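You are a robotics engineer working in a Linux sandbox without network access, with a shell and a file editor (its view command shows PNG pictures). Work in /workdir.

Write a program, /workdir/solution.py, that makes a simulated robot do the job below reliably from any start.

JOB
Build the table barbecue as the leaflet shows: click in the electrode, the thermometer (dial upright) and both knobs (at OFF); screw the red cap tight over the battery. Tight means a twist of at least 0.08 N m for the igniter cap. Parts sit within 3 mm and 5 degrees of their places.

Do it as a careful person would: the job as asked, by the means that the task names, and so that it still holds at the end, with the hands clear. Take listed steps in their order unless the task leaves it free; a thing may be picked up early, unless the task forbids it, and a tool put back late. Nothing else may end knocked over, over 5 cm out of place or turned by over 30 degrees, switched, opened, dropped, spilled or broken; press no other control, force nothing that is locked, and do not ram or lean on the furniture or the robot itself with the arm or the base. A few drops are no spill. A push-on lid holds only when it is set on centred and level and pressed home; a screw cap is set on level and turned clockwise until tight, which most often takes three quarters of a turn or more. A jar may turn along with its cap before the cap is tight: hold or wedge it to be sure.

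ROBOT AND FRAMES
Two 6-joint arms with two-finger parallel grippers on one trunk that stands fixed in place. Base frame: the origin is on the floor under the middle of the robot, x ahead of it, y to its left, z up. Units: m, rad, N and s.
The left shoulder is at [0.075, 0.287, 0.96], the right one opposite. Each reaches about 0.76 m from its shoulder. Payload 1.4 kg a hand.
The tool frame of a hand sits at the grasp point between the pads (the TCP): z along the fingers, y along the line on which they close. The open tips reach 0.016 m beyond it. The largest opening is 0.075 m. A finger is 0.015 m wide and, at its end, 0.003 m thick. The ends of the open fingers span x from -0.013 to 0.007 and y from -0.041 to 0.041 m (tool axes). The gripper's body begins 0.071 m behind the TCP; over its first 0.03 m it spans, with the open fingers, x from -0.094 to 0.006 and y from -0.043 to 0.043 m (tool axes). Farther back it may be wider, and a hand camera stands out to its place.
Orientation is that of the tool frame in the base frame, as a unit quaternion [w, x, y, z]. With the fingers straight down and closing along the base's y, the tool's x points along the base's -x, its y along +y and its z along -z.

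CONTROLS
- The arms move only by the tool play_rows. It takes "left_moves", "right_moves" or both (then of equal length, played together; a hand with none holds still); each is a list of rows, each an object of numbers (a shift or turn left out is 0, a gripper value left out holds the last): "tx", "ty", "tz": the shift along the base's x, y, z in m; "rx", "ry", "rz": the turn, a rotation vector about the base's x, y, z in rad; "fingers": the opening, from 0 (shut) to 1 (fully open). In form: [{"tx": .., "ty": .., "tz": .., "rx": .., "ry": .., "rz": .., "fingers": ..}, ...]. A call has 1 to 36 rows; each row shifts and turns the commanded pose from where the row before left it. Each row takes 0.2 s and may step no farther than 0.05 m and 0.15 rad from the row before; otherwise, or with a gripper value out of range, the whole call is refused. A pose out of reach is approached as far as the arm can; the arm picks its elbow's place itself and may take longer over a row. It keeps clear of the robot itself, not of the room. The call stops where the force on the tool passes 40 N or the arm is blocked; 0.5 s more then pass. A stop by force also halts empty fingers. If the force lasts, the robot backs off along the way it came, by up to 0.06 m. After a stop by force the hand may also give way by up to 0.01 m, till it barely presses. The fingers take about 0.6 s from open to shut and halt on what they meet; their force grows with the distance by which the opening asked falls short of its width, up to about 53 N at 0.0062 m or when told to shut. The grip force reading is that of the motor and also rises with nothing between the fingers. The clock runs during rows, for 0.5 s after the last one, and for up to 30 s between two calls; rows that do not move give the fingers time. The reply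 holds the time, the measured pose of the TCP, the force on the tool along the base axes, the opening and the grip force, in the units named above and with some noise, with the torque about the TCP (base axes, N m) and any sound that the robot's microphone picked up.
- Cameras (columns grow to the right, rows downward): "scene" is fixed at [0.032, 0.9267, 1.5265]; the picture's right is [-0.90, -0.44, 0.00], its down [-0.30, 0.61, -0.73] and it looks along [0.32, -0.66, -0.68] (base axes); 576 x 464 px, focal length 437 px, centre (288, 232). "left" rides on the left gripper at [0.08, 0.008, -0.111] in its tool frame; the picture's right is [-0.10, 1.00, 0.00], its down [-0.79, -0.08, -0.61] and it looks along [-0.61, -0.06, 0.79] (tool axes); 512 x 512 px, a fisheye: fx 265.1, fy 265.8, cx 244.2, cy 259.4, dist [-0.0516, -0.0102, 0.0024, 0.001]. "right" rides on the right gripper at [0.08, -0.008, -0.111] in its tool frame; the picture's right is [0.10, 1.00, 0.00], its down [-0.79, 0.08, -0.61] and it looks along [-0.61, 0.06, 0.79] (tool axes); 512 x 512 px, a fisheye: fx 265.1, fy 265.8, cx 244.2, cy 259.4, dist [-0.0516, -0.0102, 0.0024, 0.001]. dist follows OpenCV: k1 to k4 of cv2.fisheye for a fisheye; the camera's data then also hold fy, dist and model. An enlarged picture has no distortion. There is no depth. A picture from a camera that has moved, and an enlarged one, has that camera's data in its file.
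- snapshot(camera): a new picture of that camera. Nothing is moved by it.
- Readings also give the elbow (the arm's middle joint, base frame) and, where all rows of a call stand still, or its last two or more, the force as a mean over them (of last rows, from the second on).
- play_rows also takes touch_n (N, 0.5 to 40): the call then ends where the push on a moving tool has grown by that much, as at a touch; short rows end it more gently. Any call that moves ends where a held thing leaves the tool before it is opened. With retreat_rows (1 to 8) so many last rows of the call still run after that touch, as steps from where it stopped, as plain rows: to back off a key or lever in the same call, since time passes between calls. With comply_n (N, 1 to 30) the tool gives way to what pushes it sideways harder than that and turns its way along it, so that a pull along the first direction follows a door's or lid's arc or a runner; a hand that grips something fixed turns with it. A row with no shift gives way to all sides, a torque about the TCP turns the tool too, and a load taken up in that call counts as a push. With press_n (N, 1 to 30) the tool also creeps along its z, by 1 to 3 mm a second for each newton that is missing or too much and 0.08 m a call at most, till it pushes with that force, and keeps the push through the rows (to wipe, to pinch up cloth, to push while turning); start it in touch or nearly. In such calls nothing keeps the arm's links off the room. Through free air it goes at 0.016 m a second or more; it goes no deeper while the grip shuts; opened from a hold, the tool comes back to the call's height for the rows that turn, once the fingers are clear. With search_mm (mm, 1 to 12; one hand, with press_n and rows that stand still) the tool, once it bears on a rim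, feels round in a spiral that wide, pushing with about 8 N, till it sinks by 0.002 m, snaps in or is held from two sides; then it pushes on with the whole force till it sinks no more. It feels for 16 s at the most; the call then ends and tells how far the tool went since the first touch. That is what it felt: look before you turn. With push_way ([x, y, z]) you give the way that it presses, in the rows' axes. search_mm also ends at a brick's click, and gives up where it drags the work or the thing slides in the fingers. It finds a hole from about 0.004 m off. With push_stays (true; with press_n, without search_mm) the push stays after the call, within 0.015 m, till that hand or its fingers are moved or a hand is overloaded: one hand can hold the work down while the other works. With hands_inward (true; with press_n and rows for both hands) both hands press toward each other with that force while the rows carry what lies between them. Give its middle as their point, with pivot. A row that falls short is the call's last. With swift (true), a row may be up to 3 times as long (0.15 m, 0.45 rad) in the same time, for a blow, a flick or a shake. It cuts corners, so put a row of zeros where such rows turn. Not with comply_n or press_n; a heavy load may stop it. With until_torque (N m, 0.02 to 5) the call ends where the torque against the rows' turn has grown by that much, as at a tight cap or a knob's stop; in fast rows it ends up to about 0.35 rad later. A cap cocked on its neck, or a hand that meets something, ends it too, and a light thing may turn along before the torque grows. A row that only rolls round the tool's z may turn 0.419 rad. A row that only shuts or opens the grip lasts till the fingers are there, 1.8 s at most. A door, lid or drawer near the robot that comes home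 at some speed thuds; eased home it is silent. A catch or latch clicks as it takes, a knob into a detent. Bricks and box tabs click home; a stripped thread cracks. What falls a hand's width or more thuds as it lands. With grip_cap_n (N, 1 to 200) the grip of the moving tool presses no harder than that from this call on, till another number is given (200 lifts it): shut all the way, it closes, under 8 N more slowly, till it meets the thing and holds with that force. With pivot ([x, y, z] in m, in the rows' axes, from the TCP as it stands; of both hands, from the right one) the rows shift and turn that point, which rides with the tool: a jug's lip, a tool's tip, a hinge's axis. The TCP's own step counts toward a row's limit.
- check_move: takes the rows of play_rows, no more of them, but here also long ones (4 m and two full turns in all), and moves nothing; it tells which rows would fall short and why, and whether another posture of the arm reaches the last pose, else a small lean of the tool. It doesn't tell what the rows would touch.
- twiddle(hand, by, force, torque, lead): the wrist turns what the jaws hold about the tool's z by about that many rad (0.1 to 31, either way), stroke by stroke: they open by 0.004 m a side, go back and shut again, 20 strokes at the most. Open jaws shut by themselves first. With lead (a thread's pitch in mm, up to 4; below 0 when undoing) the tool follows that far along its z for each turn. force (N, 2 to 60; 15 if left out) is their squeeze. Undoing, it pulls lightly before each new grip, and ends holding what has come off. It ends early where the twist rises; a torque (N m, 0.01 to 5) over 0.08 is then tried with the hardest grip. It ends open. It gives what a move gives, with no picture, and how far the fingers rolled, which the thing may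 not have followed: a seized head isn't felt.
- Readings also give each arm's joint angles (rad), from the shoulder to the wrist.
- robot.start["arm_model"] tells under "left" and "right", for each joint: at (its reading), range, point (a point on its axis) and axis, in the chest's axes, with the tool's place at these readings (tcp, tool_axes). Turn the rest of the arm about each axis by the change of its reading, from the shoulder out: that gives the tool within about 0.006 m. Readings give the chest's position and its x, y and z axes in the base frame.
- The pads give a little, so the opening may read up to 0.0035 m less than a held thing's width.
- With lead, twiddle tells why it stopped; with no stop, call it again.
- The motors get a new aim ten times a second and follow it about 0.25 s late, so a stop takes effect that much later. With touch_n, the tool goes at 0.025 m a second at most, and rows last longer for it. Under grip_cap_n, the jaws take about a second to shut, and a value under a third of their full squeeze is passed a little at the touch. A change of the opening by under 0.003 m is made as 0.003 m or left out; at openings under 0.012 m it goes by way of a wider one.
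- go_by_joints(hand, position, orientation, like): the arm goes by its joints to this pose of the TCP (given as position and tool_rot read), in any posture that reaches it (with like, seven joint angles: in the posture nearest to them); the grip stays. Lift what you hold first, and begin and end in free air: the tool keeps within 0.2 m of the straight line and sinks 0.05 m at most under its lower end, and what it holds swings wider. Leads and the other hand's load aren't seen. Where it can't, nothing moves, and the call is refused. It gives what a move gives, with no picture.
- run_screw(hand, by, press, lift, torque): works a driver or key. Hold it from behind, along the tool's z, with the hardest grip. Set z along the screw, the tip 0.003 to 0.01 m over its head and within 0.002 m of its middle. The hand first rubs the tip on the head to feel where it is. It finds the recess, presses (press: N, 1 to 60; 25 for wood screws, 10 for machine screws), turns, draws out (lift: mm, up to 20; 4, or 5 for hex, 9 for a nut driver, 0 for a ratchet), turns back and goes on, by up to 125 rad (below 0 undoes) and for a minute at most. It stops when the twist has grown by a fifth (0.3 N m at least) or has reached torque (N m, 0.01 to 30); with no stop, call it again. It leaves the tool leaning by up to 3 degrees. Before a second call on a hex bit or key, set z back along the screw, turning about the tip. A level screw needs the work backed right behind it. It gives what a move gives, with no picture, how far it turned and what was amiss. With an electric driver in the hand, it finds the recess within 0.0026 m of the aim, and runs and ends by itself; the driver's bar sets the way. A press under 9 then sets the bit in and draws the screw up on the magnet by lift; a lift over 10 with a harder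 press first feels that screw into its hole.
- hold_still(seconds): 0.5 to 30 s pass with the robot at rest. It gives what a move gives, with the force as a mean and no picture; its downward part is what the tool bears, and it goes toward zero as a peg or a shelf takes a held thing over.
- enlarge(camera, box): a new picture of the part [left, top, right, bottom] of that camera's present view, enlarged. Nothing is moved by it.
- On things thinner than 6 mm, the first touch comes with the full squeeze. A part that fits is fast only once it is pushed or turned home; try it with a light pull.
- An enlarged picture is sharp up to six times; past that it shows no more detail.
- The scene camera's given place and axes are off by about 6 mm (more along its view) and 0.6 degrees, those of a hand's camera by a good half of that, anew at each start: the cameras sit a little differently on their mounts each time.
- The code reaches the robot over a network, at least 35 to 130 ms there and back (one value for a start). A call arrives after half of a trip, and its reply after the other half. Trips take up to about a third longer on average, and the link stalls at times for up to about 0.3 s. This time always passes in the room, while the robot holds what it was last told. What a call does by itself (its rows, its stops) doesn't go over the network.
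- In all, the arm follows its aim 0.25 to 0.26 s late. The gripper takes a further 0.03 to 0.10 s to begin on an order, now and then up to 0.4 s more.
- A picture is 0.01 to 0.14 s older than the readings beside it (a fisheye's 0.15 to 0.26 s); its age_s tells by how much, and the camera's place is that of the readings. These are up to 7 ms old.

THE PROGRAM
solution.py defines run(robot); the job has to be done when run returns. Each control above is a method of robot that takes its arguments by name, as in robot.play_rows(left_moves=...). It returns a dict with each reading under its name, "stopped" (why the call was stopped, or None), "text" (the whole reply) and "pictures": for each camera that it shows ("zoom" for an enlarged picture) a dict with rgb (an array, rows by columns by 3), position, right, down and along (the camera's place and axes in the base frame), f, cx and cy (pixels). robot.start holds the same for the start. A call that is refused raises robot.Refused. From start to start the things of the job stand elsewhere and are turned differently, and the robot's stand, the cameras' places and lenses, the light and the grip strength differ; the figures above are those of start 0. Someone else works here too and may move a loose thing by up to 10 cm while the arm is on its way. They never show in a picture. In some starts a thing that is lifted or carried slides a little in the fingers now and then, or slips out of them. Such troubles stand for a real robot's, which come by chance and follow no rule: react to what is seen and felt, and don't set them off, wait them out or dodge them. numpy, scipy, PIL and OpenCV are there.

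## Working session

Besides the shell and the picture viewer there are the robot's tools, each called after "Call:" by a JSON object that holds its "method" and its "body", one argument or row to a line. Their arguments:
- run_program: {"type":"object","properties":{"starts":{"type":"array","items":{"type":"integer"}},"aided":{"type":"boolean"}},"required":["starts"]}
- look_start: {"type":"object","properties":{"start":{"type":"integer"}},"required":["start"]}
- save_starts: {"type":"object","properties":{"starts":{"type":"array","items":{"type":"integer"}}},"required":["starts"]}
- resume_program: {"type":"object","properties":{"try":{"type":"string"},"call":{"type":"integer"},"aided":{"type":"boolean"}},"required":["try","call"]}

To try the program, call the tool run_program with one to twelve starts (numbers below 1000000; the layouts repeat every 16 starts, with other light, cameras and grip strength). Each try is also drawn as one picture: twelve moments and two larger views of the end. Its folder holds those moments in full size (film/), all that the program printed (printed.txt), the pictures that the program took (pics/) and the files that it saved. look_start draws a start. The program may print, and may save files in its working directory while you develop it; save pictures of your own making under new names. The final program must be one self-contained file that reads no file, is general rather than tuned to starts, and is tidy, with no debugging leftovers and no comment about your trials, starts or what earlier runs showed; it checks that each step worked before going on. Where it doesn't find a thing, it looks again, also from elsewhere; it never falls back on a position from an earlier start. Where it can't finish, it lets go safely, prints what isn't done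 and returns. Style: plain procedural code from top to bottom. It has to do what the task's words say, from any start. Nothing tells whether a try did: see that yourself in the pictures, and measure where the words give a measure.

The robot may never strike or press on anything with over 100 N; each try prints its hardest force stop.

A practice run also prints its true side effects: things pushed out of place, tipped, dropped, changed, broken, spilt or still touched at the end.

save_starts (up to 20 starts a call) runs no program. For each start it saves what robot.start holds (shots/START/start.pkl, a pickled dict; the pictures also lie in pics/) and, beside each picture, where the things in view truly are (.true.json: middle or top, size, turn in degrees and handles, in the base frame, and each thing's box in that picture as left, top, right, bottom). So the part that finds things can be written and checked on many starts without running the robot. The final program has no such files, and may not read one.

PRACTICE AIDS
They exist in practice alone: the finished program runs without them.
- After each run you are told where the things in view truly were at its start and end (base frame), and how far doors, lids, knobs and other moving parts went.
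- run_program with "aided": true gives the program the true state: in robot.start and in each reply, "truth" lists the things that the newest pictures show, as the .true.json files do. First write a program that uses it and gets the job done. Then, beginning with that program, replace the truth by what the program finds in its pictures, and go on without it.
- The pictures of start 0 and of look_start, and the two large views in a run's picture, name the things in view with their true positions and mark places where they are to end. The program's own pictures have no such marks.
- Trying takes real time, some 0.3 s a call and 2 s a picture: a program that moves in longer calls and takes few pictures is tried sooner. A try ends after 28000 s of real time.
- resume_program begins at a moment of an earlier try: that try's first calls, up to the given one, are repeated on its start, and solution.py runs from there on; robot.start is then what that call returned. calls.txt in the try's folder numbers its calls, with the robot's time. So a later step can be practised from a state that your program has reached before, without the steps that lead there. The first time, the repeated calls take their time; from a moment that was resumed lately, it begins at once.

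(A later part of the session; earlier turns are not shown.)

```bash
cd /workdir; cat src/j_plan.py src/k_handle.py
```

```text
# ---------------------------------------------------------------- choosing hands and grips

NEVER = 1e3
REGRIP = 2.0


def seating(places, gate, home, twist, press=0, drop=0, rolls=(), narrows=()):
    """Where a part goes in its host's frame (mm); the height over that at which it is lined up and the height under
    which it has found its way in; how exactly it has to be turned; the force that clicks it home; how far it falls when
    it is let go, and by how much it may be rolled then; the heights of narrow places on its way down."""
    return dict(seats=[shift(*np.array(place) * MM) for place in places], gate=gate * MM, home=home * MM,
                twist=twist * DEG, press=press, drop=drop * MM, rolls=np.array(rolls) * DEG, narrows=np.array(narrows) * MM)


SEATS = {
    "electrode": seating([(-52, 0, 39.3)], 13.5, 5.5, 3, press=20),
    "cup": seating([(0, 1.1, 29.5)], 12, 4, 0.7),
    "burner": seating([(80, 0, 41), (-80, 0, 41)], 14, 4, 0.5, rolls=(-10, -7, 7, 10), narrows=[36]),
    "tent": seating([(0, 0, 72), (80, 0, 72), (-80, 0, 72)], 29, 4, 0.5, rolls=(-10, -7, 7, 10)),
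    "grate": seating([(-63, 0, 97.5), (63, 0, 97.5)], 24, 4, 0.4),
    "knob": seating([(-80, -122, 95.5), (80, -122, 95.5)], 17.5, 7, 0.8, press=20),
    "battery": seating([(0, -122, 60)], 38.5, 22, 3, drop=5),
    "cap": seating([(0, -122, 95)], 21, 8, 3),
    "hood": seating([(0, 0, 108)], 15, 4, 0.5),
    "thermometer": seating([(0, -38, 45)], 28, 20, 1, press=20),
}


def rule_of(name):
    return SEATS[NODES[name]["kind"]]


def host_of(name):
    return "hood" if name == "thermometer" else "firebox"


def alike(facts, T):
    """The poses in which a thing has the same shape as in T; a round thing on its side keeps its y axis level."""
    if facts["turns"] == ROUND and abs(T[2, 2]) < 0.9:
        level = np.arctan2(T[2, 1], T[2, 0])
        return np.array([T @ spin(level), T @ spin(level + np.pi)])
    return np.array([T @ spin(2 * np.pi * k / facts["turns"]) for k in range(facts["turns"])])


def lift_at(T):
    """How far a thing at this pose is raised straight up before it travels."""
    x, y, z = carry(inverse(where("firebox")), T[:3, 3])
    return max(0.13 - z, 0.035 * (z > 0.12), 0.02) if abs(x) < 0.13 and abs(y) < 0.085 else 0.03


def reach_costs(tools, lift):
    """For each hand, what it costs to hold its tool at each of these poses and lifted from it."""
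    costs = []
    for hand in HANDS:
        low, high = joints_for(hand, tools), joints_for(hand, raised(tools, lift))
        room = np.minimum(arm_room(hand, low), arm_room(hand, high))
        cost = np.where(room > 0.05, (np.maximum(0.25 - room, 0) / 0.14) ** 2, NEVER)
        fine = cost < NEVER
        if fine.any():
            dots = forearm_points(hand, high[fine])
            cost[fine] += crowding(clearance(dots, room_bodies(), 0.05) - 0.012, 0.03)
            cost[fine] += 3 * (clearance(dots[:, :3] + 0.1 * UP, room_bodies()) < 0.005)
        costs.append(cost)
    return np.array(costs)


def crowding(room, plenty):
    return np.where(room > 0.6 * MM, 3 * (np.maximum(plenty - room, 0) / plenty) ** 2, NEVER)


def hand_crowding(tools, gap, bodies):
    """What it costs to have the hand at these poses, or a little over them, among these bodies."""
    dots = hand_at(gap)["shell"]["dots"]
    steps = np.array([tools, raised(tools, 0.012)])
    tips = dots[:, 2] > -0.03
    return (crowding(clearance(carry(steps, dots[tips]), bodies, 4 * MM).min(0), 4 * MM)
            + crowding(clearance(carry(steps, dots[~tips]), bodies, 10 * MM).min(0) - MM, 9 * MM))


def hold_costs(ways, widths, poses, bodies=None):
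    """What it costs each hand to hold a thing in each way at each pose; without bodies, only the table is minded."""
    tools, floor = poses[None] @ ways[:, None], min(table_height(), poses[0, 2, 3])
    costs = np.zeros((2,) + tools.shape[:2])
    for width in np.unique(widths):
        same = widths == width
        hull = hand_at(width + 7 * MM)["hull"]
        heights = tools[same][..., 2, :3] @ hull.T + tools[same][..., 2, 3:] - floor
        costs[:, same] = np.where(heights.min(-1) > 0.5 * MM,
                                  crowding(heights[..., hull[:, 2] < -0.03].min(-1) - MM, 9 * MM), NEVER)
        worth = same[:, None] & (costs[0] < NEVER)
        costs[:, worth] += reach_costs(tools[worth], lift_at(poses[0]))
        worth &= costs.min(0) < NEVER
        if bodies is not None and worth.any():
            costs[:, worth] += hand_crowding(tools[worth], width + 7 * MM, bodies)
    return costs


def spare_spots(name, most=6, apart=0.045):
    """Free poses where a thing can be set down for a new grip, as (host, pose in it, price)."""
    facts = kind_of(name)
    grid = np.array([(x, y, 0) for x in np.arange(0.24, 0.56, 0.025) for y in np.arange(-0.22, 0.6, 0.025)])
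    grid = grid[within_table(grid) > 0.01]
    favourite = (0.4, 0.5, 0) if name == "hood" else (0.36, 0, 0)
    bodies, spots, dots = obstacles(name), [], facts["shell"]["dots"][::3]
    for rest in facts["rests"]:
        if rest[2, 2] < -0.9:
            continue
        for yaw in np.arange(0, 360 / facts["turns"] if rest[2, 2] > 0.9 else 360, 15) * DEG:
            poses = np.array([shift(*point) @ spin(yaw) @ rest for point in grid])
            points = carry(where("table") @ poses, dots)
            inside = within_table(points).min(1)
            room = np.minimum(clearance(points, bodies, 0.04), inside + 0.025)
            price = 2 * (1 - room / 0.04) ** 2 + (norm(grid - favourite) / 0.25) ** 2 + NEVER * (room < 0.01)
            for _ in range(most):
                best = price.argmin()
                if price[best] < NEVER:
                    spots.append(("table", poses[best], price[best]))
                price = np.where(norm(grid - grid[best]) < apart, NEVER, price)
    if name == "electrode":
        spots += [("firebox", shift(x * MM, -0.13, 0.095), 0.0) for x in (-108, -45, 45, 108)]
    return spots


def seat_stop(name, seat, ways, widths, bodies):
    """The poses in which a part can be let go at its seat, and what it costs to hold it there in each way."""
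    facts, rule, host = kind_of(name), rule_of(name), host_of(name)
    poses = alike(facts, raised(seat, rule["drop"]))
    costs = hold_costs(ways, widths, where(host) @ poses, bodies)
    for roll in rule["rolls"] if costs.min() > 2 * REGRIP else ():
        rolled = alike(facts, raised(seat @ pose(rot_y(roll)), facts["shell"]["high"][0] * abs(roll)))
        poses = np.vstack([poses, rolled])
        costs = np.dstack([costs, hold_costs(ways, widths, where(host) @ rolled, bodies) + (roll / 0.1) ** 2])
    if name == "cap":
        costs[:, tilt_of(ways) < np.pi - 4 * DEG] = NEVER
    if name == "thermometer":
        slant = np.arccos(unit(carry(ways, ARMS["left"]["mount"][:3, 3]) - 0.036 * UP)[:, 2])
        costs += np.minimum((np.maximum(slant - 66 * DEG, 0) / (4 * DEG)) ** 2, 20)[:, None]
    return dict(host=host, poses=poses, costs=costs, price=0.0, exact=True)


def present_way(name):
    """The way in which a thing is held, drawn back a little: it may drop that far when it is let go."""
    return inverse(NODES[name]["T"])[None] @ shift(0, 0, -3 * MM)


def plan_move(name, seat):
    """Chooses the hand, the way to hold the thing and where to take it: to its seat, or to a spot for a new grip."""
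    facts, held, bodies = kind_of(name), holder_of(name), obstacles(name)
    ways, points, widths, own = facts["tools"], facts["points"], facts["widths"], facts["costs"] + facts["shunned"]
    if held:
        node = NODES[name]
        ways, points = np.vstack([ways, present_way(name)]), np.vstack([points, node["point"]])
        widths, own = np.r_[widths, node["width"]], np.c_[own, [NEVER, NEVER]]
        starts, first = where(name)[None], np.full((2, len(ways), 1), NEVER)
        first[HANDS.index(held), -1] = 0
    else:
        starts = alike(facts, where(name))
        first = hold_costs(ways, widths, starts, bodies) + own[..., None]
    stops = [seat_stop(name, seat, ways, widths, bodies)]

    def best_way():
        """The cheapest chain of grips: its cost, its first hand and way, and its stops."""
        at = np.array([stop["costs"].min(2).ravel() for stop in stops])
        onward = np.r_[0, np.full(len(stops) - 1, NEVER)]
        for _ in range(2 * (len(stops) > 1)):
            leaving = at + own.ravel() + (at + onward[:, None]).min(0)
            onward[1:] = leaving.min(1)[1:] + [stop["price"] + REGRIP for stop in stops[1:]]
        total = at + onward[:, None] + first.min(2).ravel()
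        stop, grip = np.unravel_index(total.argmin(), total.shape)
        chain = [stop]
        while chain[-1] and len(chain) < 3:
            chain.append((at + onward[:, None])[:, leaving[chain[-1]].argmin()].argmin())
        return total.min(), divmod(grip, len(ways)), [stops[k] for k in chain]

    cost, (side, way), chain = best_way()
    if cost > REGRIP + 1 and first.min() < NEVER and stops[0]["costs"].min() < NEVER:
        for host, T, price in spare_spots(name):
            poses = alike(facts, T)
            stops.append(dict(host=host, poses=poses, costs=hold_costs(ways, widths, where(host) @ poses), price=price,
                              exact=False))
        for _ in range(80):
            cost, (side, way), chain = best_way()
            if cost >= NEVER or all(stop["exact"] for stop in chain):
                break
            for stop in chain:
                if not stop["exact"]:
                    stop.update(exact=True, costs=hold_costs(ways, widths, where(stop["host"]) @ stop["poses"], bodies))
    turns, seated = inverse(where(name)) @ starts, chain[0] is stops[0]
    ends = chain[0]["poses"][None] @ inverse(turns)[:, None]
    pairs = first[side, way][:, None] + chain[0]["costs"][side, way]
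    if seated and name == "thermometer":
        pairs += 2 * np.arccos(np.clip(ends[..., 0, 0], -1, 1)) ** 0.5
    start, end = np.unravel_index(pairs.argmin(), pairs.shape)
    return dict(hand=HANDS[side], tool=turns[start] @ ways[way], point=carry(turns[start], points[way]), width=widths[way],
                way=way, cost=cost, cramped=first.min(), host=chain[0]["host"], pose=ends[start, end], seated=seated)


def plan_rest(name):
    """The host and the pose in it of the handiest free spot for a held thing; the one that it came from may do."""
    node, side = NODES[name], HANDS.index(holder_of(name))
    way, width = present_way(name), np.array([node["width"]])
    turns = [spin(a) for a in np.linspace(0, 2 * np.pi, kind_of(name)["turns"], False)]
    spots = [(host, T @ turn, price) for host, T, price in spare_spots(name, 40, 0.02) for turn in turns] + node["origin"]
    poses = np.array([where(host) @ T for host, T, _ in spots])
    prices = np.array([price for _, _, price in spots])
    some = np.argsort(hold_costs(way, width, poses)[side, 0] + prices)[:400]
    costs = hold_costs(way, width, poses[some], obstacles(name))[side, 0] + prices[some]
    if costs.min() >= NEVER:
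        raise Trouble("there is no place to set it down")
    return spots[some[costs.argmin()]][:2]


def plan_push(name):
    """How the shut fingers, leaning over a thing, can slide it sideways to where it is easier to take."""
    facts, bodies, best = kind_of(name), obstacles(name), dict(cost=NEVER)
    beside = [((-facts["shell"]["high"][0] / MM - 11, 0, 6), 0)]
    ways, _, widths, own = map(np.array, zip(*[way for lean in (15, 25) for way in grips(beside, ACROSS, LEANS, 4, -7, -lean)]))
    for side, far in itertools.product((0, np.pi), (0.015, 0.025)):
        start = where(name) @ spin(side)
        end, turn = start @ shift(far + 0.006, 0, 0), spin(side)
        after = end @ shift(-0.006, 0, 0) @ turn
        dots = carry(after, facts["shell"]["dots"])
        if clearance(dots, bodies) > 0.004 and within_table(dots).min() > 0:
            costs = (hold_costs(ways, widths, start[None], bodies + [(facts["shell"], where(name))])
                     + hold_costs(ways, widths, end[None], bodies))[..., 0] / 2 + own
            cost = 0.2 * costs.min() + 20 * far + (hold_costs(facts["tools"], facts["widths"], alike(facts, after), bodies)
                                                   + facts["costs"][:, None]).min()
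            if costs.min() < NEVER / 2 and cost < best["cost"]:
                hand, way = np.unravel_index(costs.argmin(), costs.shape)
                best = dict(cost=cost, hand=HANDS[hand], tools=[turn @ shift(x, 0, 0) @ ways[way] for x in (0, far + 0.006)],
                            move=turn @ shift(far, 0, 0) @ turn)
    return best


# ---------------------------------------------------------------- taking and laying down

SEATED = doubt(1, 1, 1, 1)


def look_at(name, hand):
    """A wide picture for the surroundings and the thing; whether it is where it is believed to be."""
    lens = picture(hand)
    take_bearings(lens)
    return observe(name, lens)


def look_closely(name, hand):
    return observe(name, picture(hand, corners_of(name)))


def opening_for(name, plan):
    """The widest opening, up to the usual one, that the neighbours leave room for."""
    tools, bodies = (where(name) @ plan["tool"])[None], obstacles(name)
    gaps = plan["width"] + np.linspace(kind_of(name)["slack"], 7 * MM, 4)
    return gaps[np.argmin([hand_crowding(tools, gap, bodies)[0] + 0.15 * k for k, gap in enumerate(gaps)])]


def way_out(hand, T, lift, gap, name):
    """Two poses that lead from T into the open: a little up, then up and aside if there is more room that way."""
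    dots, bodies = hand_at(gap)["shell"]["dots"], obstacles(name)
    if holder_of(name):
        dots = np.vstack([dots, carry(NODES[name]["T"], kind_of(name)["shell"]["dots"][::2])])
    first = raised(T, min(lift, 0.02 if holder_of(name) else 0.012))
    asides = [(0, 0)] + [(r * np.cos(a), r * np.sin(a)) for r in (0.008, 0.018) for a in np.arange(8) * np.pi / 4]
    ends = np.array([shift(x, y, lift) @ T for x, y in asides])
    room = np.minimum(clearance(carry(ends, dots), bodies, 0.012), clearance(carry((first + ends) / 2, dots), bodies, 0.012))
    reach = np.minimum(arm_room(hand, joints_for(hand, ends)), 0.1)
    return first, ends[np.argmax(room + 0.2 * reach - 0.25 * norm(np.array(asides)))]


def confirm(name, hand):
    if not any([look_at(name, hand), look_closely(name, hand)]):
        lose(name)
        raise Trouble("it is not where it was")


def check_ends(name, lens):
    """The electrode's two ends can only be told apart from close by."""
    flip = shift(0, 0, 0.024) @ pose(rot_x(np.pi))
    kept, flipped = (sight(name, lens, where(name) @ T, doubt(2, 1, 0.3, 3), 3, 1)["score"] for T in (np.eye(4), flip))
    if flipped > kept + 0.04:
        NODES[name]["T"] = NODES[name]["T"] @ flip
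        loosen(name, NODES[name]["wander"])
        raise Trouble("it lies the other way round")


def grasp(name, plan):
    hand, gap = plan["hand"], opening_for(name, plan)
    pad = carry(inverse(plan["tool"]), plan["point"])[None]

    def approach():
        T = where(name) @ plan["tool"]
        return (T,) + way_out(hand, T, lift_at(where(name)), gap, name)

    travel(hand, approach()[2], gap=gap)
    confirm(name, hand)
    home_in(hand, approach()[2], pad, 2.5 * MM, tries=3)
    glide(hand, approach()[1], 0.2, wait=2)
    lens = picture(hand, corners_of(name))
    observe(name, lens)
    if name == "electrode":
        check_ends(name, lens)
    T, low, high = approach()
    home_in(hand, low, pad, 1.2 * MM, 3 * DEG, 2 * DEG, 3)
    lower(hand, T, pad, 0.004)
    if offset_to(hand, T, pad)[2] < -4 * MM:
        raise Trouble("the hand does not get down to it")
    shut_on(name, hand, plan)


def shut_on(name, hand, plan):
    set_fingers(hand, 0, kind_of(name)["squeeze"])
    if abs(ARMS[hand]["gap"] - plan["width"]) > 5 * MM:
        loosen(name, NODES[name]["wander"])
        raise Trouble("the fingers missed it")
    note_grip(name, hand, plan)


def take(name, plan):
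    hand = plan["hand"]
    grasp(name, plan)
    for T in way_out(hand, where(hand), lift_at(where(name)), ARMS[hand]["gap"], name):
        glide(hand, T, 0.25, wait=2)
    check_load(name, picture(hand, corners_of(name)))


def find_marks(name, hand):
    """Turns what is believed of a round thing about its axis to where its marks are seen, and tells whether they are."""
    node, lens = NODES[name], picture(hand, corners_of(name))
    observe(name, lens)
    turn = turn_to_marks(name, lens, where(name))
    if turn is None:
        return False
    node["T"] = node["T"] @ turn
    if holder_of(name):
        node["point"] = carry(inverse(turn), node["point"])
    loosen(name, np.r_[0, 0, 0, node["T"][:3, 2] * 2 * DEG][:, None])
    observe(name, lens)
    return True


def note_grip(name, hand, plan):
    """The jaws centre and square what they hold; it can still slide and turn between the pads."""
    T = inverse(where(hand)) @ where(name)
    point = carry(T, plan["point"]) * (1, 0, 1)
    R = rot(np.cross(T[:3, :3] @ plan["tool"][:3, 1], (0, 1, 0))) @ T[:3, :3]
    T = pose(R, point - R @ plan["point"])
    arm = lever(T[:3, 3] - point)
    NODES[name]["origin"] = [("table", NODES[name]["T"], 1.0)] * (NODES[name]["parent"] == "table")
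    set_node(name, hand, T, arm @ np.diag([MM, 0.5 * MM, MM, 1.5 * DEG, 2 * DEG, 1.5 * DEG]), point=plan["point"], seat=None,
             width=plan["width"], wander=arm @ np.diag([2 * MM, 0.3 * MM, 2 * MM, DEG, 4 * DEG, DEG]))


def check_load(name, lens):
    if observe(name, lens) is False and not observe(name, lens, boldness=3, tries=9, least=0.35):
        raise Trouble("it has shifted in the fingers")


def let_go(name, hand, host, slack):
    if holder_of(name):
        reparent(name, host)
    set_fingers(hand, NODES[name]["width"] + slack)
    loosen(name, SEATED)
    NODES[name]["wander"] = 2 * SEATED
    for T in way_out(hand, where(hand), lift_at(where(name)), ARMS[hand]["gap"], name):
        glide(hand, T, 0.15, wait=2)


def tool_for(name, host, seat, height):
    """The tool's pose that holds the thing this high over a seat in the host's frame."""
    return raised(where(host) @ seat, height) @ inverse(NODES[name]["T"])


def set_down(name, host, seat):
    """Stands the held thing on a flat place."""
    hand = holder_of(name)
    travel(hand, tool_for(name, host, seat, 0.03))
    lens = picture(hand)
    take_bearings(lens)
    check_load(name, lens)
    foot = NODES[name]["T"][None, :3, 3]
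    home_in(hand, tool_for(name, host, seat, 0.03), foot, 3 * MM, tries=2)
    glide(hand, tool_for(name, host, seat, 0.007), 0.2, wait=2)
    lower(hand, tool_for(name, host, seat, -0.008), foot, 0.002)
    let_go(name, hand, host, 9 * MM)
    T = NODES[name]["T"]
    T = pose(rot(np.cross(T[:3, :3] @ seat[2, :3], UP)) @ T[:3, :3], (T[0, 3], T[1, 3], seat[2, 3]))
    set_node(name, host, T, doubt(3, 0.1, 0.1, 3), wander=WANDERS.get(name, ON_TABLE))
    confirm(name, hand)


def push_aside(name, push):
    hand, tip = push["hand"], np.array([(0, 0, 0.014)])
    travel(hand, raised(where(name) @ push["tools"][0], 0.04), gap=0.0)
    confirm(name, hand)
    start, end = where(name) @ push["tools"]
    home_in(hand, raised(start, 0.04), tip, 2 * MM, tries=3)
    glide(hand, raised(start, 0.012), 0.2, wait=2)
    lower(hand, start, tip, 0.004)
    glide(hand, end, 0.08, wait=2)
    set_node(name, "table", NODES[name]["T"] @ push["move"], doubt(4, 0.1, 0.1, 5))
    glide(hand, raised(nudge(end, 0.2 * step_to(end, start)), 0.04), 0.2, wait=2)
    look_at(name, hand)


# ---------------------------------------------------------------- putting in

PROBES = MM * np.array([(0, 0), (0, 0), (0, 1), (0, -1), (1.3, 0), (-1.3, 0), (2.5, 0), (-2.5, 0)])


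def look_at_seat(name, seat, closely=True):
    """Looks at the held part and at what it goes into; tells whether that was in its place."""
    hand, host = holder_of(name), host_of(name)
    lens = picture(hand)
    seen = take_bearings(lens) if host == "firebox" else observe(host, lens, least=0.38)
    if closely and kind_of(name)["shell"]["high"][1] < 0.03:
        lens = picture(hand, corners_of(name))
    check_load(name, lens)
    return seen


def line_up(name, seat, height, tolerance, lean):
    """Looks and corrects in turn until the held part is over its seat."""
    hand, twist = holder_of(name), rule_of(name)["twist"]
    for turn in range(4):
        look_at_seat(name, seat, closely=turn == 0)
        aim, foot = tool_for(name, host_of(name), seat, height), NODES[name]["T"][None, :3, 3]
        if home_in(hand, aim, foot, tolerance * (1 + turn / 5), lean, twist, 3):
            return


def seat_error(name, seat):
    return step_to(seat, inverse(where(host_of(name))) @ where(name))


def feed_in(name, seat):
    """Lowers the held part into its seat; where it comes to rest on a rim, it is lifted and tried a little aside,
    first of all away from the end that the rim has held up."""
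    hand, host, rule = holder_of(name), host_of(name), rule_of(name)
    lift = max(lift_at(where(host) @ seat), rule["gate"] + 0.008)
    travel(hand, tool_for(name, host, seat, lift))
    if look_at_seat(name, seat, False) is False and host == "firebox":
        raise Trouble("the firebox is not where it was")
    line_up(name, seat, lift, 2 * MM, 1.2 * DEG)
    for height in rule["narrows"]:
        glide(hand, tool_for(name, host, seat, height), 0.2, wait=2)
        line_up(name, seat, height, MM, 2.5 * DEG)
        lower(hand, tool_for(name, host, seat, rule["gate"] + MM), NODES[name]["T"][None, :3, 3], 0.004)
    if not len(rule["narrows"]):
        glide(hand, tool_for(name, host, seat, rule["gate"] + MM), 0.2, wait=2)
    across, away = (inverse(where(host)) @ where(hand))[:2, 1], np.zeros(2)
    for ahead, aside in PROBES:
        tried = shift(*away + aside * across + ahead * across[::-1] * (1, -1), 0) @ seat
        line_up(name, tried, rule["gate"], 0.65 * MM, 2.5 * DEG)
        foot = NODES[name]["T"][None, :3, 3]
        lower(hand, tool_for(name, host, tried, 0 if rule["drop"] or name == "cap" else -4 * MM), foot)
        look_at_seat(name, seat)
        height, lean = seat_error(name, seat)[2], np.cross(seat_error(name, seat)[3:], UP)[:2]
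        if height < rule["home"]:
            return
        away = 0.8 * MM * unit(lean) * (norm(lean) > 4 * DEG)
        if height < rule["gate"] - 7 * MM:
            glide(hand, raised(where(hand), rule["gate"] + 5 * MM - height), 0.1)
            glide(hand, tool_for(name, host, seat, rule["gate"] + MM), 0.1)
        else:
            shove(hand, foot, max(rule["gate"] - height, 3 * MM) * UP)
    raise Trouble("it does not go in")


def press_home(name, seat):
    hand, force = holder_of(name), rule_of(name)["press"]
    for push in (force, 1.5 * force):
        RIG["heard"] = ""
        play(hand, [{}] * 15, press_n=push, push_way=[0, 0, -1])
        play(hand, [{}] * 6, press_n=1, push_way=[0, 0, -1])
        if "snap" in RIG["heard"]:
            return
        look_at_seat(name, seat)
    if seat_error(name, seat)[2] > 1.5 * MM:
        raise Trouble("it does not click")
```

```bash
cd /workdir; cat src/l_turn.py src/m_job.py; cat dev/rt.py dev/h_full.py
```

```text
# ---------------------------------------------------------------- turning what stands in its seat

THREAD = 2 * MM
TIGHT = 0.13


def orbit(name, tool, angles):
    """The poses of a tool when it has gone round the upright axis of a thing by these angles."""
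    point = where(name)[:3, 3]
    return np.array([shift(*point) @ spin(a) @ shift(*-point) @ tool for a in angles])


def free_turn(name, hand, tool, wanted):
    """How much of a turn round the thing the arm has room for, starting from this pose."""
    angles = np.linspace(0, wanted, 2 + int(abs(wanted) / 0.05))
    tools = orbit(name, tool, angles)
    q = joints_for(hand, tools)
    dots = hand_at(ARMS[hand]["gap"] + 0.004)["shell"]["dots"]
    reach = np.minimum(arm_room(hand, q) / 0.07, arm_room(hand, joints_for(hand, raised(tools, 0.035))) / 0.03)
    room = np.minimum(reach, clearance(carry(tools, dots), obstacles(name)) / 0.002)
    fine = (room >= min(room[0], 1)) & (clearance(forearm_points(hand, np.nan_to_num(q)), room_bodies()) > 0.01)
    return angles[max(np.argmin(np.r_[fine, False]) - 1, 0)]


def go_round(name, hand, angle, sink=0.0, pace=0.7):
    shares = np.linspace(0, 1, 2 + int(abs(angle) / 0.03))
    tools = orbit(name, where(hand), angle * shares)
    tools[:, 2, 3] -= sink * shares
    if drive(hand, joints_for(hand, tools), pace, 2):
        raise Trouble("the hand was stopped while it turned")


def reach_back(name, hand, grip, angle):
    """Opens, goes back round the thing and lines up on it again; grip is the tool's pose in the thing's frame."""
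    set_fingers(hand, NODES[name]["width"] + 0.012)
    go_round(name, hand, free_turn(name, hand, where(hand), angle))
    for _ in range(2):
        observe(host_of(name), picture(hand))
        aim = where(name) @ grip
        aim = orbit(name, aim, [yaw_of(where(hand) @ inverse(aim))])[0]
        if home_in(hand, aim, inverse(grip)[None, :3, 3], MM, 2 * DEG, 9 * DEG, 3):
            break


def screw_tight(name, seat):
    """Turns the cap clockwise, stroke by stroke, till it resists with more than the twist that the leaflet asks for."""
    hand, arm = holder_of(name), ARMS[holder_of(name)]
    grip = pose(pointing(0), (0, 0, 0.024))
    set_node(name, "firebox", raised(seat, 0.003), doubt(0.3, 1, 0.5, 0), wander=doubt(0.3, 1, 0.5, 0))
    readings = []
    for stroke in range(24):
        room = -free_turn(name, hand, where(hand), -2.1 if stroke else -1.05)
        steps = int(np.ceil(room / 0.45))
        for step in range(steps):
            go_round(name, hand, -room / steps, THREAD * room / steps / (2 * np.pi))
            readings.append(arm["torque"][2])
            if len(readings) > 6 and np.median(readings[-3:]) > np.percentile(readings, 30) + TIGHT:
                return
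        reach_back(name, hand, grip, 2.1)
        set_fingers(hand, 0, 30)
        if abs(arm["gap"] - NODES[name]["width"]) > 4 * MM:
            raise Trouble("the fingers missed it")
    raise Trouble("it does not get tight")


def turn_wanted(name, seat):
    """How far the thermometer has to be turned; the cap always goes on clockwise."""
    return -2.0 if name == "cap" else -yaw_of(inverse(where(host_of(name)) @ seat) @ where(name))


def plan_turn(name, seat):
    """The grip on a round part in its seat from which it can be turned farthest the way it has to go."""
    facts, wanted = kind_of(name), turn_wanted(name, seat)
    standing = spin(yaw_of(inverse(where(host_of(name)) @ seat) @ where(name)))
    costs = seat_stop(name, seat @ standing, facts["tools"], facts["widths"], obstacles(name))["costs"]
    steps = np.arange(2 + int(abs(wanted) / (2 * np.pi) * ROUND))
    worst = np.maximum.accumulate([np.roll(costs, -k if wanted > 0 else k, 2) for k in steps])
    short = steps[-1] - steps
    total = (worst + (facts["costs"] + facts["shunned"])[..., None]).T + 0.5 * short + REGRIP * (short > 0) + 30 * (steps == 0)
    start, way, side, _ = np.unravel_index(total.argmin(), total.shape)
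    return dict(hand=HANDS[side], tool=spin(2 * np.pi * start / ROUND) @ facts["tools"][way], point=facts["points"][way],
                width=facts["widths"][way], way=way, cost=total.min())


def set_upright(name, seat):
    """Turns the thermometer in its grommet as far as this grip allows, and tells whether its dial came upright."""
    hand = holder_of(name)
    for _ in range(6):
        if not find_marks(name, hand):
            raise Trouble("its dial is not to be seen")
        wanted = turn_wanted(name, seat)
        room = free_turn(name, hand, where(hand), wanted)
        if abs(wanted) < 1.5 * DEG or abs(room) < min(0.5 * abs(wanted), 0.1):
            break
        go_round(name, hand, room)
    return abs(turn_wanted(name, seat)) < 2.5 * DEG


# ---------------------------------------------------------------- the job

ATTEMPTS = 7
STARTED = ("cap", "thermometer")
IN_SEAT = doubt(0.7, 0.4, 0.5, 0.6)


def seat_miss(name, seat):
    """How far a part is from its seat, as a share of the 3 mm and 5 degrees that are allowed."""
    facts, T = kind_of(name), inverse(where(host_of(name))) @ where(name)
    middle = (facts["shell"]["low"] + facts["shell"]["high"]) / 2 * UP
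    turned_by = min(norm(step_to(S, T)[3:]) for S in alike(facts, seat))
    return max(norm(carry(T, middle) - carry(seat, middle)) / (3 * MM),
               (tilt_of(T) if facts["turns"] == ROUND else turned_by) / (5 * DEG))


def check_seated(name, hand):
    """Looks at a part that was let go at its seat, and at its fellows; one that does not sit right has to be done again."""
    lens = picture(hand)
    take_bearings(lens)
    seen = [observe(name, lens, tries=10), look_closely(name, hand)]
    if not any(seen) and observe(name, lens, boldness=2, tries=12, least=0.3) is False:
        lose(name)
        raise Trouble("it is not where it was put")
    for fellow in things(NODES[name]["kind"]):
        if NODES[fellow]["seat"] is not None and share_in_view(fellow, lens) > 0.4 and observe(fellow, lens):
            if seat_miss(fellow, NODES[fellow]["seat"]) > 1:
                NODES[fellow]["seat"] = None
    if NODES[name]["seat"] is None:
        raise Trouble("it does not sit right")


def make_fast(name, seat, release):
    """Turns and presses home the held part, which stands in its seat, and lets go; tells whether it is done.

    The cap and the thermometer are left standing where one grip is not enough or something goes wrong."""
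    hand, host = holder_of(name), host_of(name)
    try:
        done = name != "thermometer" or set_upright(name, seat)
        if done and rule_of(name)["press"]:
            press_home(name, seat)
        if name == "cap":
            screw_tight(name, release)
    except Trouble:
        if name in STARTED and name in things():
            let_go(name, hand, host, 7 * MM)
        raise
    let_go(name, hand, host, 7 * MM)
    if done:
        rest = min(alike(kind_of(name), seat), key=lambda T: norm(step_to(T, seat if name in STARTED else release)[3:]))
        set_node(name, host, rest, IN_SEAT, wander=3 * SEATED, seat=seat)
    if rule_of(name)["press"] or name == "cap":
        look_at(name, hand)
    else:
        check_seated(name, hand)
    return done


def started(name, seat):
    """Whether a part that is not to be pulled out again stands in its seat already."""
    if name not in STARTED or NODES[name]["parent"] != host_of(name):
        return False
    error = seat_error(name, seat)
    return norm(error[:2]) < 4 * MM and error[2] < 17 * MM and tilt_of(where(name)) < 12 * DEG


def fit_part(name, seat):
    """Brings one part to its seat, by way of a push or a new grip where that is needed."""
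    for _ in range(9):
        if started(name, seat):
            RIG["grip"] = plan = plan_turn(name, seat)
            if plan["cost"] >= NEVER:
                raise Trouble("there is no way to turn it")
            grasp(name, plan)
            if make_fast(name, seat, seat):
                return
            continue
        plan = plan_move(name, seat)
        if not holder_of(name):
            push = plan_push(name) if plan["cramped"] > 3.5 and NODES[name]["parent"] == "table" else dict(cost=NEVER)
            if push["cost"] < plan["cramped"] - 1.5:
                push_aside(name, push)
                continue
            if plan["cost"] >= NEVER:
                raise Trouble("there is no way to hold it")
            RIG["grip"] = plan
            take(name, plan)
            if plan["seated"] and NODES[name]["kind"] in MARKS:
                find_marks(name, plan["hand"])
                plan = plan_move(name, seat)
        if plan["cost"] >= NEVER:
            set_down(name, *plan_rest(name))
        elif plan["seated"]:
            feed_in(name, plan["pose"])
            if make_fast(name, seat, plan["pose"]):
                return
        else:
            set_down(name, plan["host"], plan["pose"])
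    raise Trouble("no grip brings it to its seat")


def choose_part(kind_name, seat):
    """The part for a seat: one that is under way already, or else the handiest."""
    def loose():
        return [name for name in things(kind_name) if NODES[name]["seat"] is None]

    if LOST or not loose() or not things("firebox"):
        search(["firebox"] + names_of(kind_name) * (not loose()))
    if not loose() or not things("firebox"):
        raise Trouble("it is not to be found")
    names = [name for name in loose() if NODES[name]["parent"] != "table"] or loose()
    return names[0] if len(names) == 1 else min(names, key=lambda name: plan_move(name, seat)["cost"])


def back_off(hand):
    """Opens a hand that holds nothing, and lifts it clear of what is near."""
    if not load_of(hand):
        set_fingers(hand, ARMS[hand]["gap"] + 0.008)
    for _ in range(5):
        above = raised(where(hand), 0.02)
        dots = arm_dots(hand, [true_joints(hand)])
        if dots[0, :, 2].min() > table_height() + 0.14 or not arm_room(hand, joints_for(hand, above)) > 0.02:
            return
        if clearance(dots + 0.02 * UP, room_bodies())[0] < 0.01 or glide(hand, above, 0.2, wait=0):
            return


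def recover(kind_name, attempt):
    """After a mishap the grip that was tried is shunned, and the robot backs off and takes its bearings anew."""
    plan = RIG.pop("grip", None)
    if plan:
        facts = KINDS[kind_name]
        near = np.array([norm(step_to(T, facts["tools"][plan["way"]]) * (9, 9, 9, 1, 1, 1)) < 0.15 for T in facts["tools"]])
        facts["shunned"][HANDS.index(plan["hand"]), near] += 1.0
    hand = max(HANDS, key=lambda hand: norm(where(hand)[:3, 3] - PARKED[hand][:3, 3]))
    back_off(hand)
    if not LOST and things("firebox"):
        scan_from(hand, middle_of("firebox"), 0.3 * attempt * (-1) ** attempt)
    if load_of(hand) and attempt % 2:
        set_down(load_of(hand), *plan_rest(load_of(hand)))


def open_seats():
    """The seats that are still empty, in the leaflet's order; of those for one kind, the far ones come first."""
    ahead = where("firebox")[0, :3] if "firebox" in NODES else np.zeros(3)
    return [(kind_name, seat) for kind_name, rule in SEATS.items()
            for seat in sorted(rule["seats"], key=lambda seat: -round(ahead[0]) * seat[0, 3])
            if not any(np.array_equal(NODES[name]["seat"], seat) for name in things(kind_name))]


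def assemble():
    """Fills seat after seat; a mishap is followed by a new attempt, till one kind of part has had too many."""
    mishaps = dict.fromkeys(SEATS, 0)
    for _ in range(60):
        if not open_seats():
            return
        kind_name, seat = open_seats()[0]
        try:
            fit_part(choose_part(kind_name, seat), seat)
            RIG.pop("grip", None)
        except Trouble as trouble:
            print(f"{kind_name}: {trouble}")
            try:
                recover(kind_name, mishaps[kind_name])
            except Trouble as further:
                print(f"{kind_name}: {further}")
            mishaps[kind_name] += 1
            if mishaps[kind_name] >= ATTEMPTS + len(SEATS[kind_name]["seats"]):
                return


def clear_hands():
    for hand in sorted(HANDS, key=lambda hand: -norm(where(hand)[:3, 3] - PARKED[hand][:3, 3])):
        for step in (back_off, lambda hand: load_of(hand) and set_down(load_of(hand), *plan_rest(load_of(hand))),
                     lambda hand: travel(hand, PARKED[hand], False)):
            try:
                step(hand)
            except Trouble as trouble:
                print(f"{hand} hand: {trouble}")


def run(robot):
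    RIG["robot"] = robot
    describe_kinds()
    begin_belief(robot.start)
    for hand in HANDS:
        find_own_fingers(hand, dict(ARMS[hand]["lens"], hand=hand))
    try:
        find_stand()
        survey((0, 0.5, -0.5), set(missing()) - {"rack"})
        RIG["surveyed"] = True
        assemble()
    except Trouble as trouble:
        print(trouble)
    clear_hands()
    undone = [kind_name for kind_name, _ in open_seats()]
    print("Not done: " + ", ".join(undone) if undone else "The barbecue is built.")
import glob,pickle,time,sys,json,traceback,os
for _f in sorted(glob.glob('/workdir/src/[a-z]_*.py')): exec(compile(open(_f).read(),_f,'exec'))
exec(open('/workdir/dev/truth.py').read())
np.set_printoptions(precision=1,suppress=True,linewidth=170)
DEV=dict(calls=0,t=0,truth={},depth=0,pic=0,t0=time.time(),seat=None)
def log(*a):
    with open('log.txt','a') as f: print(f"{DEV['calls']:4d} {DEV['t']:5.0f}"+' '*DEV['depth'],*a,file=f)
def fmt(s): return ' '.join(f'{v:.1f}' for v in s[:3]/MM)+' |'+' '.join(f'{v:.1f}' for v in s[3:]/DEG)
class Proxy:
    def __init__(s,r): s.r=r;s.start=r.start;s.Refused=r.Refused
    def __getattr__(s,n):
        def f(**k):
            rep=getattr(s.r,n)(**k);DEV['calls']+=1;DEV['t']=rep.get('time_s',DEV['t']);DEV['last']=rep
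            if rep.get('truth'): DEV['truth']=rep['truth']
            DEV.setdefault('rec',[]).append((DEV['calls'],n,k,{a:b for a,b in rep.items() if a not in('pictures','truth')}))
            if n not in('snapshot','enlarge'):
                h=k.get('hand') or ('left' if 'left_moves' in k else 'right');ex={a:b for a,b in k.items() if 'moves' not in a}
                odd={a:b for a,b in rep.items() if not a.startswith(('left_','right_','chest','stops so','stopped in','hardest')) and 'joints allow' not in a and a not in('text','pictures','time_s','truth') and b}
                DEV['odd']={a:str(b)[:70] for a,b in odd.items() if a!='stopped'};odd={a:str(b)[:90] for a,b in odd.items()}
                if not DEV.get('quiet'): log('.',n[:4],h[0],len(k.get(h+'_moves',[])),ex or '',np.array(rep[h+'_position'])*1000,'F',np.round(rep.get(h+'_mean force',rep[h+'_force']),1),'g',rep[h+'_finger_gap'],odd or '')
            return rep
        return f
def traced(name,show=lambda *a,**k:'',after=None):
    g=globals();f=g[name]
    def w(*a,**k):
        log(name.upper(),show(*a,**k));DEV['depth']+=1
        try:
            r=f(*a,**k)
            if after: after(r,*a,**k)
            return r
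        except Trouble as e: log('TROUBLE',name,e);raise
        finally: DEV['depth']-=1
    g[name]=w
_picture=picture
def flush_picture():
    l=DEV.pop('lens',None)
    if l is None: return
    os.makedirs('ov',exist_ok=True);C=l['C']
    im=l['rgb'].copy();sc=1.5 if 'dist' in l else 1.0
    im=cv2.resize(im,None,fx=sc,fy=sc,interpolation=cv2.INTER_CUBIC)
    for u,col in l['marks']:
        u=(u*sc).astype(int);im[u[:,1],u[:,0]]=col
    if 'dist' in l: im=im[30:560,40:710]
    cv2.imwrite(f"ov/{l['n']:04d}.png",im[...,::-1])
    pickle.dump(l['state'],open(f"ov/{l['n']:04d}.pkl",'wb'))
def state(): return pickle.dumps(dict(NODES=NODES,ARMS={h:{k:(v if k!='lens' else {a:b for a,b in v.items() if a not in('rgb','tones')}) for k,v in a.items()} for h,a in ARMS.items()},BELIEF=BELIEF,RIG={k:v for k,v in RIG.items() if k not in('robot','views')}))
def picture(hand,around=None):
    flush_picture();l=_picture(hand,around);l['n']=DEV['calls']
    DEV['lens']=dict(l,C=where(hand+' camera'),marks=[],state=(dict(l,truth=DEV['truth']),state()));return l
_sight=sight
def sight(*a,**k):
    DEV['fit']=r=_sight(*a,**k);return r
_observe=observe
def observe(name,lens,*a,**k):
    cam=lens['hand']+' camera';before=inverse(where(cam))@where(name);r=_observe(name,lens,*a,**k);f=DEV['fit'];C=where(cam)
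    if r is not None:
        log('see',name,lens.get('n'),'W' if 'dist' in lens else 'Z',r,f"{f['score']:.2f} {f['count']}",fmt(step_to(C@before,where(name))))
        if DEV.get('lens',{}).get('n')==lens.get('n'):
            B=inverse(C);e=edge_points(lens,kind_of(name)['mesh'],B@where(name),[(m,B@S) for m,S in in_the_way(name)],3)
            DEV['lens']['marks'].append((e['pixel'],(255,0,0) if not r else (255,255,0) if name in('firebox',) else (255,0,255)))
    return r
def true_rel(name,host):
    T={}
    for n in(name,host):
        c=[t for t in DEV['truth'] if truth_kind(t)==NODES[n]['kind']]
        if not c: return None
        T[n]=min((truth_pose(t) for t in c),key=lambda A:norm(A[:3,3]-(inverse(where('table'))@where(n))[:3,3]))
    return inverse(T[host])@T[name]
def tell(name,seat):
    T=true_rel(name,host_of(name))
    log('SEAT',name,'believed',fmt(seat_error(name,seat)),' true','' if T is None else f"{(T[:3,3]-seat[:3,3])/MM} tilt {tilt_of(T)/DEG:.0f} yaw {wrap(yaw_of(T)-yaw_of(seat))/DEG:.0f}")
def save(tag):
    log('friction',*[ARMS[h]['friction']/DEG*10 for h in HANDS]);flush_picture();os.makedirs('st',exist_ok=True);open(f"st/{DEV['calls']}.pkl",'wb').write(state());log('SAVE',tag,f"real {time.time()-DEV['t0']:.0f}")
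def restore(path):
    d=pickle.load(open(path,'rb'))
    RIG['surveyed']=True
    for k,v in d.items(): globals()[k].update(v)
    for n in things(): NODES[n].setdefault('seat',None)
    for a in ARMS.values(): a.setdefault('flank',np.zeros(6));a.setdefault('lag',np.zeros(6))
    DEV['calls']=int(os.path.basename(path)[:-4])
traced('travel',lambda h,T,*a,**k:f'{h} {np.round(T[:3,3]*1000)} tilt {180-tilt_of(T)/DEG:.0f}')
traced('take',lambda n,p:f"{n} {p['hand']} cost {p['cost']:.1f}",lambda r,n,p:(log('held',fmt(step_to(inverse(p['tool']),NODES[n]['T']))),save('took '+n)))
traced('set_down',lambda n,h,s:f'{n} {h} {s[:3,3]*1000}',lambda r,n,*a:save('down '+n))
traced('feed_in',lambda n,r:n+f' roll {tilt_of(r)/DEG:.0f}')
traced('make_fast',lambda n,s,r:n,lambda r,n,s,_:(tell(n,s),save('put '+n)))
def REPORT_MARKS(n,l,c,m): log('marks',n,l.get('n'),f'facing {c:.2f} peak {m.max()-np.median(m):.2f} at {wrap(m.argmax()*DEG)/DEG:.0f}')
for _n in('push_aside','set_upright','screw_tight','press_home','find_marks','check_seated','lose','search','back_off','recover','find_firebox_anew','reach_back'): traced(_n,lambda a,*b,**k:a if isinstance(a,(str,list)) else '')
_print=print
def print(*a,**k):
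    if 'file' in k: return _print(*a,**k)
    _print(*a,**k);log('PRINT',*a)
_assemble=assemble
def assemble():
    log('FOUND',*['%s %.0f/%.0f;'%((n,)+truth_error(NODES[n]['kind'],where(n))) for n in things() if n!='stand' and NODES[n]['parent']=='table'],'stand',(where('stand')[:2,3]-ROOM[layout()]-np.array([.0124,.0064]))/MM,'MISSING',missing())
    for h in HANDS: log(h,ARMS[h]['errors'][:9]/DEG,fmt(step_to(ARMS[h]['mount'],NODES[h+' camera']['T'])))
    pickle.dump(DEV.get('cands'),open('cands.pkl','wb'));save('survey');_assemble()
whole=run
_las=look_at_seat
def look_at_seat(n,s,*a,**k): r=_las(n,s,*a,**k);tell(n,s);return r
traced('let_go',lambda n,*a:n)
def _wrap_aim(name):
    f=globals()[name]
    def w(hand,aim,points,*a,**k):
        old=DEV.get('aim');DEV['aim']=aim;c=DEV['calls'];b=offset_to(hand,aim,points);DEV['depth']+=2
        try: r=f(hand,aim,points,*a,**k)
        finally: DEV['depth']-=2;DEV['aim']=old
        log(name,DEV['calls']-c,'calls',-b/MM,'->',-offset_to(hand,aim,points)/MM,'rot',step_to(aim,where(hand))[3:]/DEG);return r
    globals()[name]=w
_wrap_aim('home_in');_wrap_aim('lower')
_shove=shove
def shove(hand,points,move,wrist=(0,0,0)):
    q0=DEV.get('quiet');DEV['quiet']=True;p=carry(where(hand),points).mean(0);_shove(hand,points,move,wrist);DEV['quiet']=q0;aim=DEV.get('aim')
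    log('>',move/MM,*(['w',np.array(wrist)/DEG] if any(wrist) else []),'did',(carry(where(hand),points).mean(0)-p)/MM,*(['at',-offset_to(hand,aim,points)/MM] if aim is not None else []),'F',ARMS[hand]['force'],DEV['odd'] or '')
def aided_start(robot,s):
    begin_belief(robot.start);enter_truth(all_truth(s),s,2)
    for h in HANDS: log('fingers',h,find_own_fingers(h,dict(ARMS[h]['lens'],hand=h)))
    for i,(h,x,y,turn) in enumerate([('left',-.24,0,0),('left',-.37,-.13,-.4),('left',-.36,.28,0),('left',-.22,-.02,-.9),('right',-.25,-.05,.3),('right',-.36,-.2,0),('right',-.17,-.26,0)]):
        travel(h,view_of(h,carry(where('stand'),np.array([x,y,.03])),turn));l=picture(h)
        observe('firebox',l,1,16 if i in(0,4) else 5)
        for k in('grate','hood','cap','knob','cup','tent'):
            for n in things(k): observe(n,l)
        log('fingers',h,find_own_fingers(h,l))
    for h in HANDS: log(h,ARMS[h]['errors'][:9]/DEG,fmt(step_to(ARMS[h]['mount'],NODES[h+' camera']['T'])))
    save('survey')
def dev_run(robot,job):
    RIG['robot']=Proxy(robot);describe_kinds()
    try: job(RIG['robot'])
    except Exception: log(traceback.format_exc());print(traceback.format_exc()[-60:])
    finally: flush_picture();pickle.dump(DEV.get('rec'),open('rec.pkl','wb'))
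def layout(): return int(os.getcwd().split('start')[-1].split('_')[0])%16
def restore_ov(run,n):
    l,st=pickle.load(open(glob.glob(f'/workdir/runs/{run}*')[0]+f'/ov/{n:04d}.pkl','rb'))
    for k,v in pickle.loads(st).items(): globals()[k].update(v)
    DEV['calls']=n

def mid_of(k,T): return carry(T,(KINDS[k]['shell']['low']+KINDS[k]['shell']['high'])/2)
def truth_error(k,T):
    TT=[(truth_kind(t),raised(truth_pose(t),.74)) for t in list(DEV['truth'])+all_truth(layout())]
    if things('firebox') and k!='firebox': T=next(A for a,A in TT if a=='firebox')@inverse(where('firebox'))@T
    c=[A for a,A in TT if a==k]
    if not c: return np.nan,np.nan
    A=min(c,key=lambda A:norm(mid_of(k,A)-mid_of(k,T)));lie=abs(A[2,2])<.9
    return norm(mid_of(k,A)-mid_of(k,T))/MM,(np.arccos(np.clip(A[:3,2]@T[:3,2],-1,1)) if KINDS[k]['turns']==ROUND else min(norm(step_to(T,B)[3:]) for B in alike(KINDS[k],A)))/DEG
def REPORT(name,lens,r):
    k=name.split()[0];e,a=truth_error(k,r['T'])
    log('cand',name,lens.get('n'),'Z' if 'box' in lens else 'W',f"m {r['merit']:.2f} s {r['score']:.2f} c {r['colour']:.2f} b {r['bare']:.2f} v {r['shown']:.2f} err {e:.0f} {a:.0f}")
    DEV.setdefault('cands',[]).append(dict(name=name,n=lens.get('n'),zoom='box' in lens,e=e,a=a,**{k:r[k] for k in('merit','score','colour','bare','shown','T','guess')}))
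_scan=scan
def scan(h):
    _scan(h);log('stand now',(where('stand')[:2,3]-ROOM[layout()]-np.array([.0124,.0064]))/MM,'missing',len(missing()))

_choose=choose_part;SKIP=[]
def odd_truth():
    for t in DEV['truth']:
        k=truth_kind(t)
        if k in SEATS:
            T=truth_pose(t)
            if not any(truth_kind(u)==k and norm(truth_pose(u)[:3,3]-T[:3,3])<.004 for u in all_truth(layout())) and not any(NODES[n]['seat'] is not None and norm(middle_of(n)[:2]-T[:2,3])<.03 for n in things(k)): log('TRUE',k,T[:3,3]/MM,'tilt %.0f'%(tilt_of(T)/DEG))
def choose_part(k,s):
    try: return _choose(k,s)
    except Trouble:
        save('notfound');SKIP.append((k,s));raise
_open=open_seats
def open_seats(): return [(k,s) for k,s in _open() if not any(k==a and s is b for a,b in SKIP)]
_survey=survey
def survey(rounds,wanted): _survey(rounds if rounds[0]==0 else rounds[:DEV.get('rounds',1)],wanted)
_scan2=scan
def scan(h):
    _scan2(h)
    if LOST: odd_truth()
exec(open('/workdir/dev/rt.py').read())
def run(robot):
    DEV['quiet']=True;dev_run(robot,whole)
```

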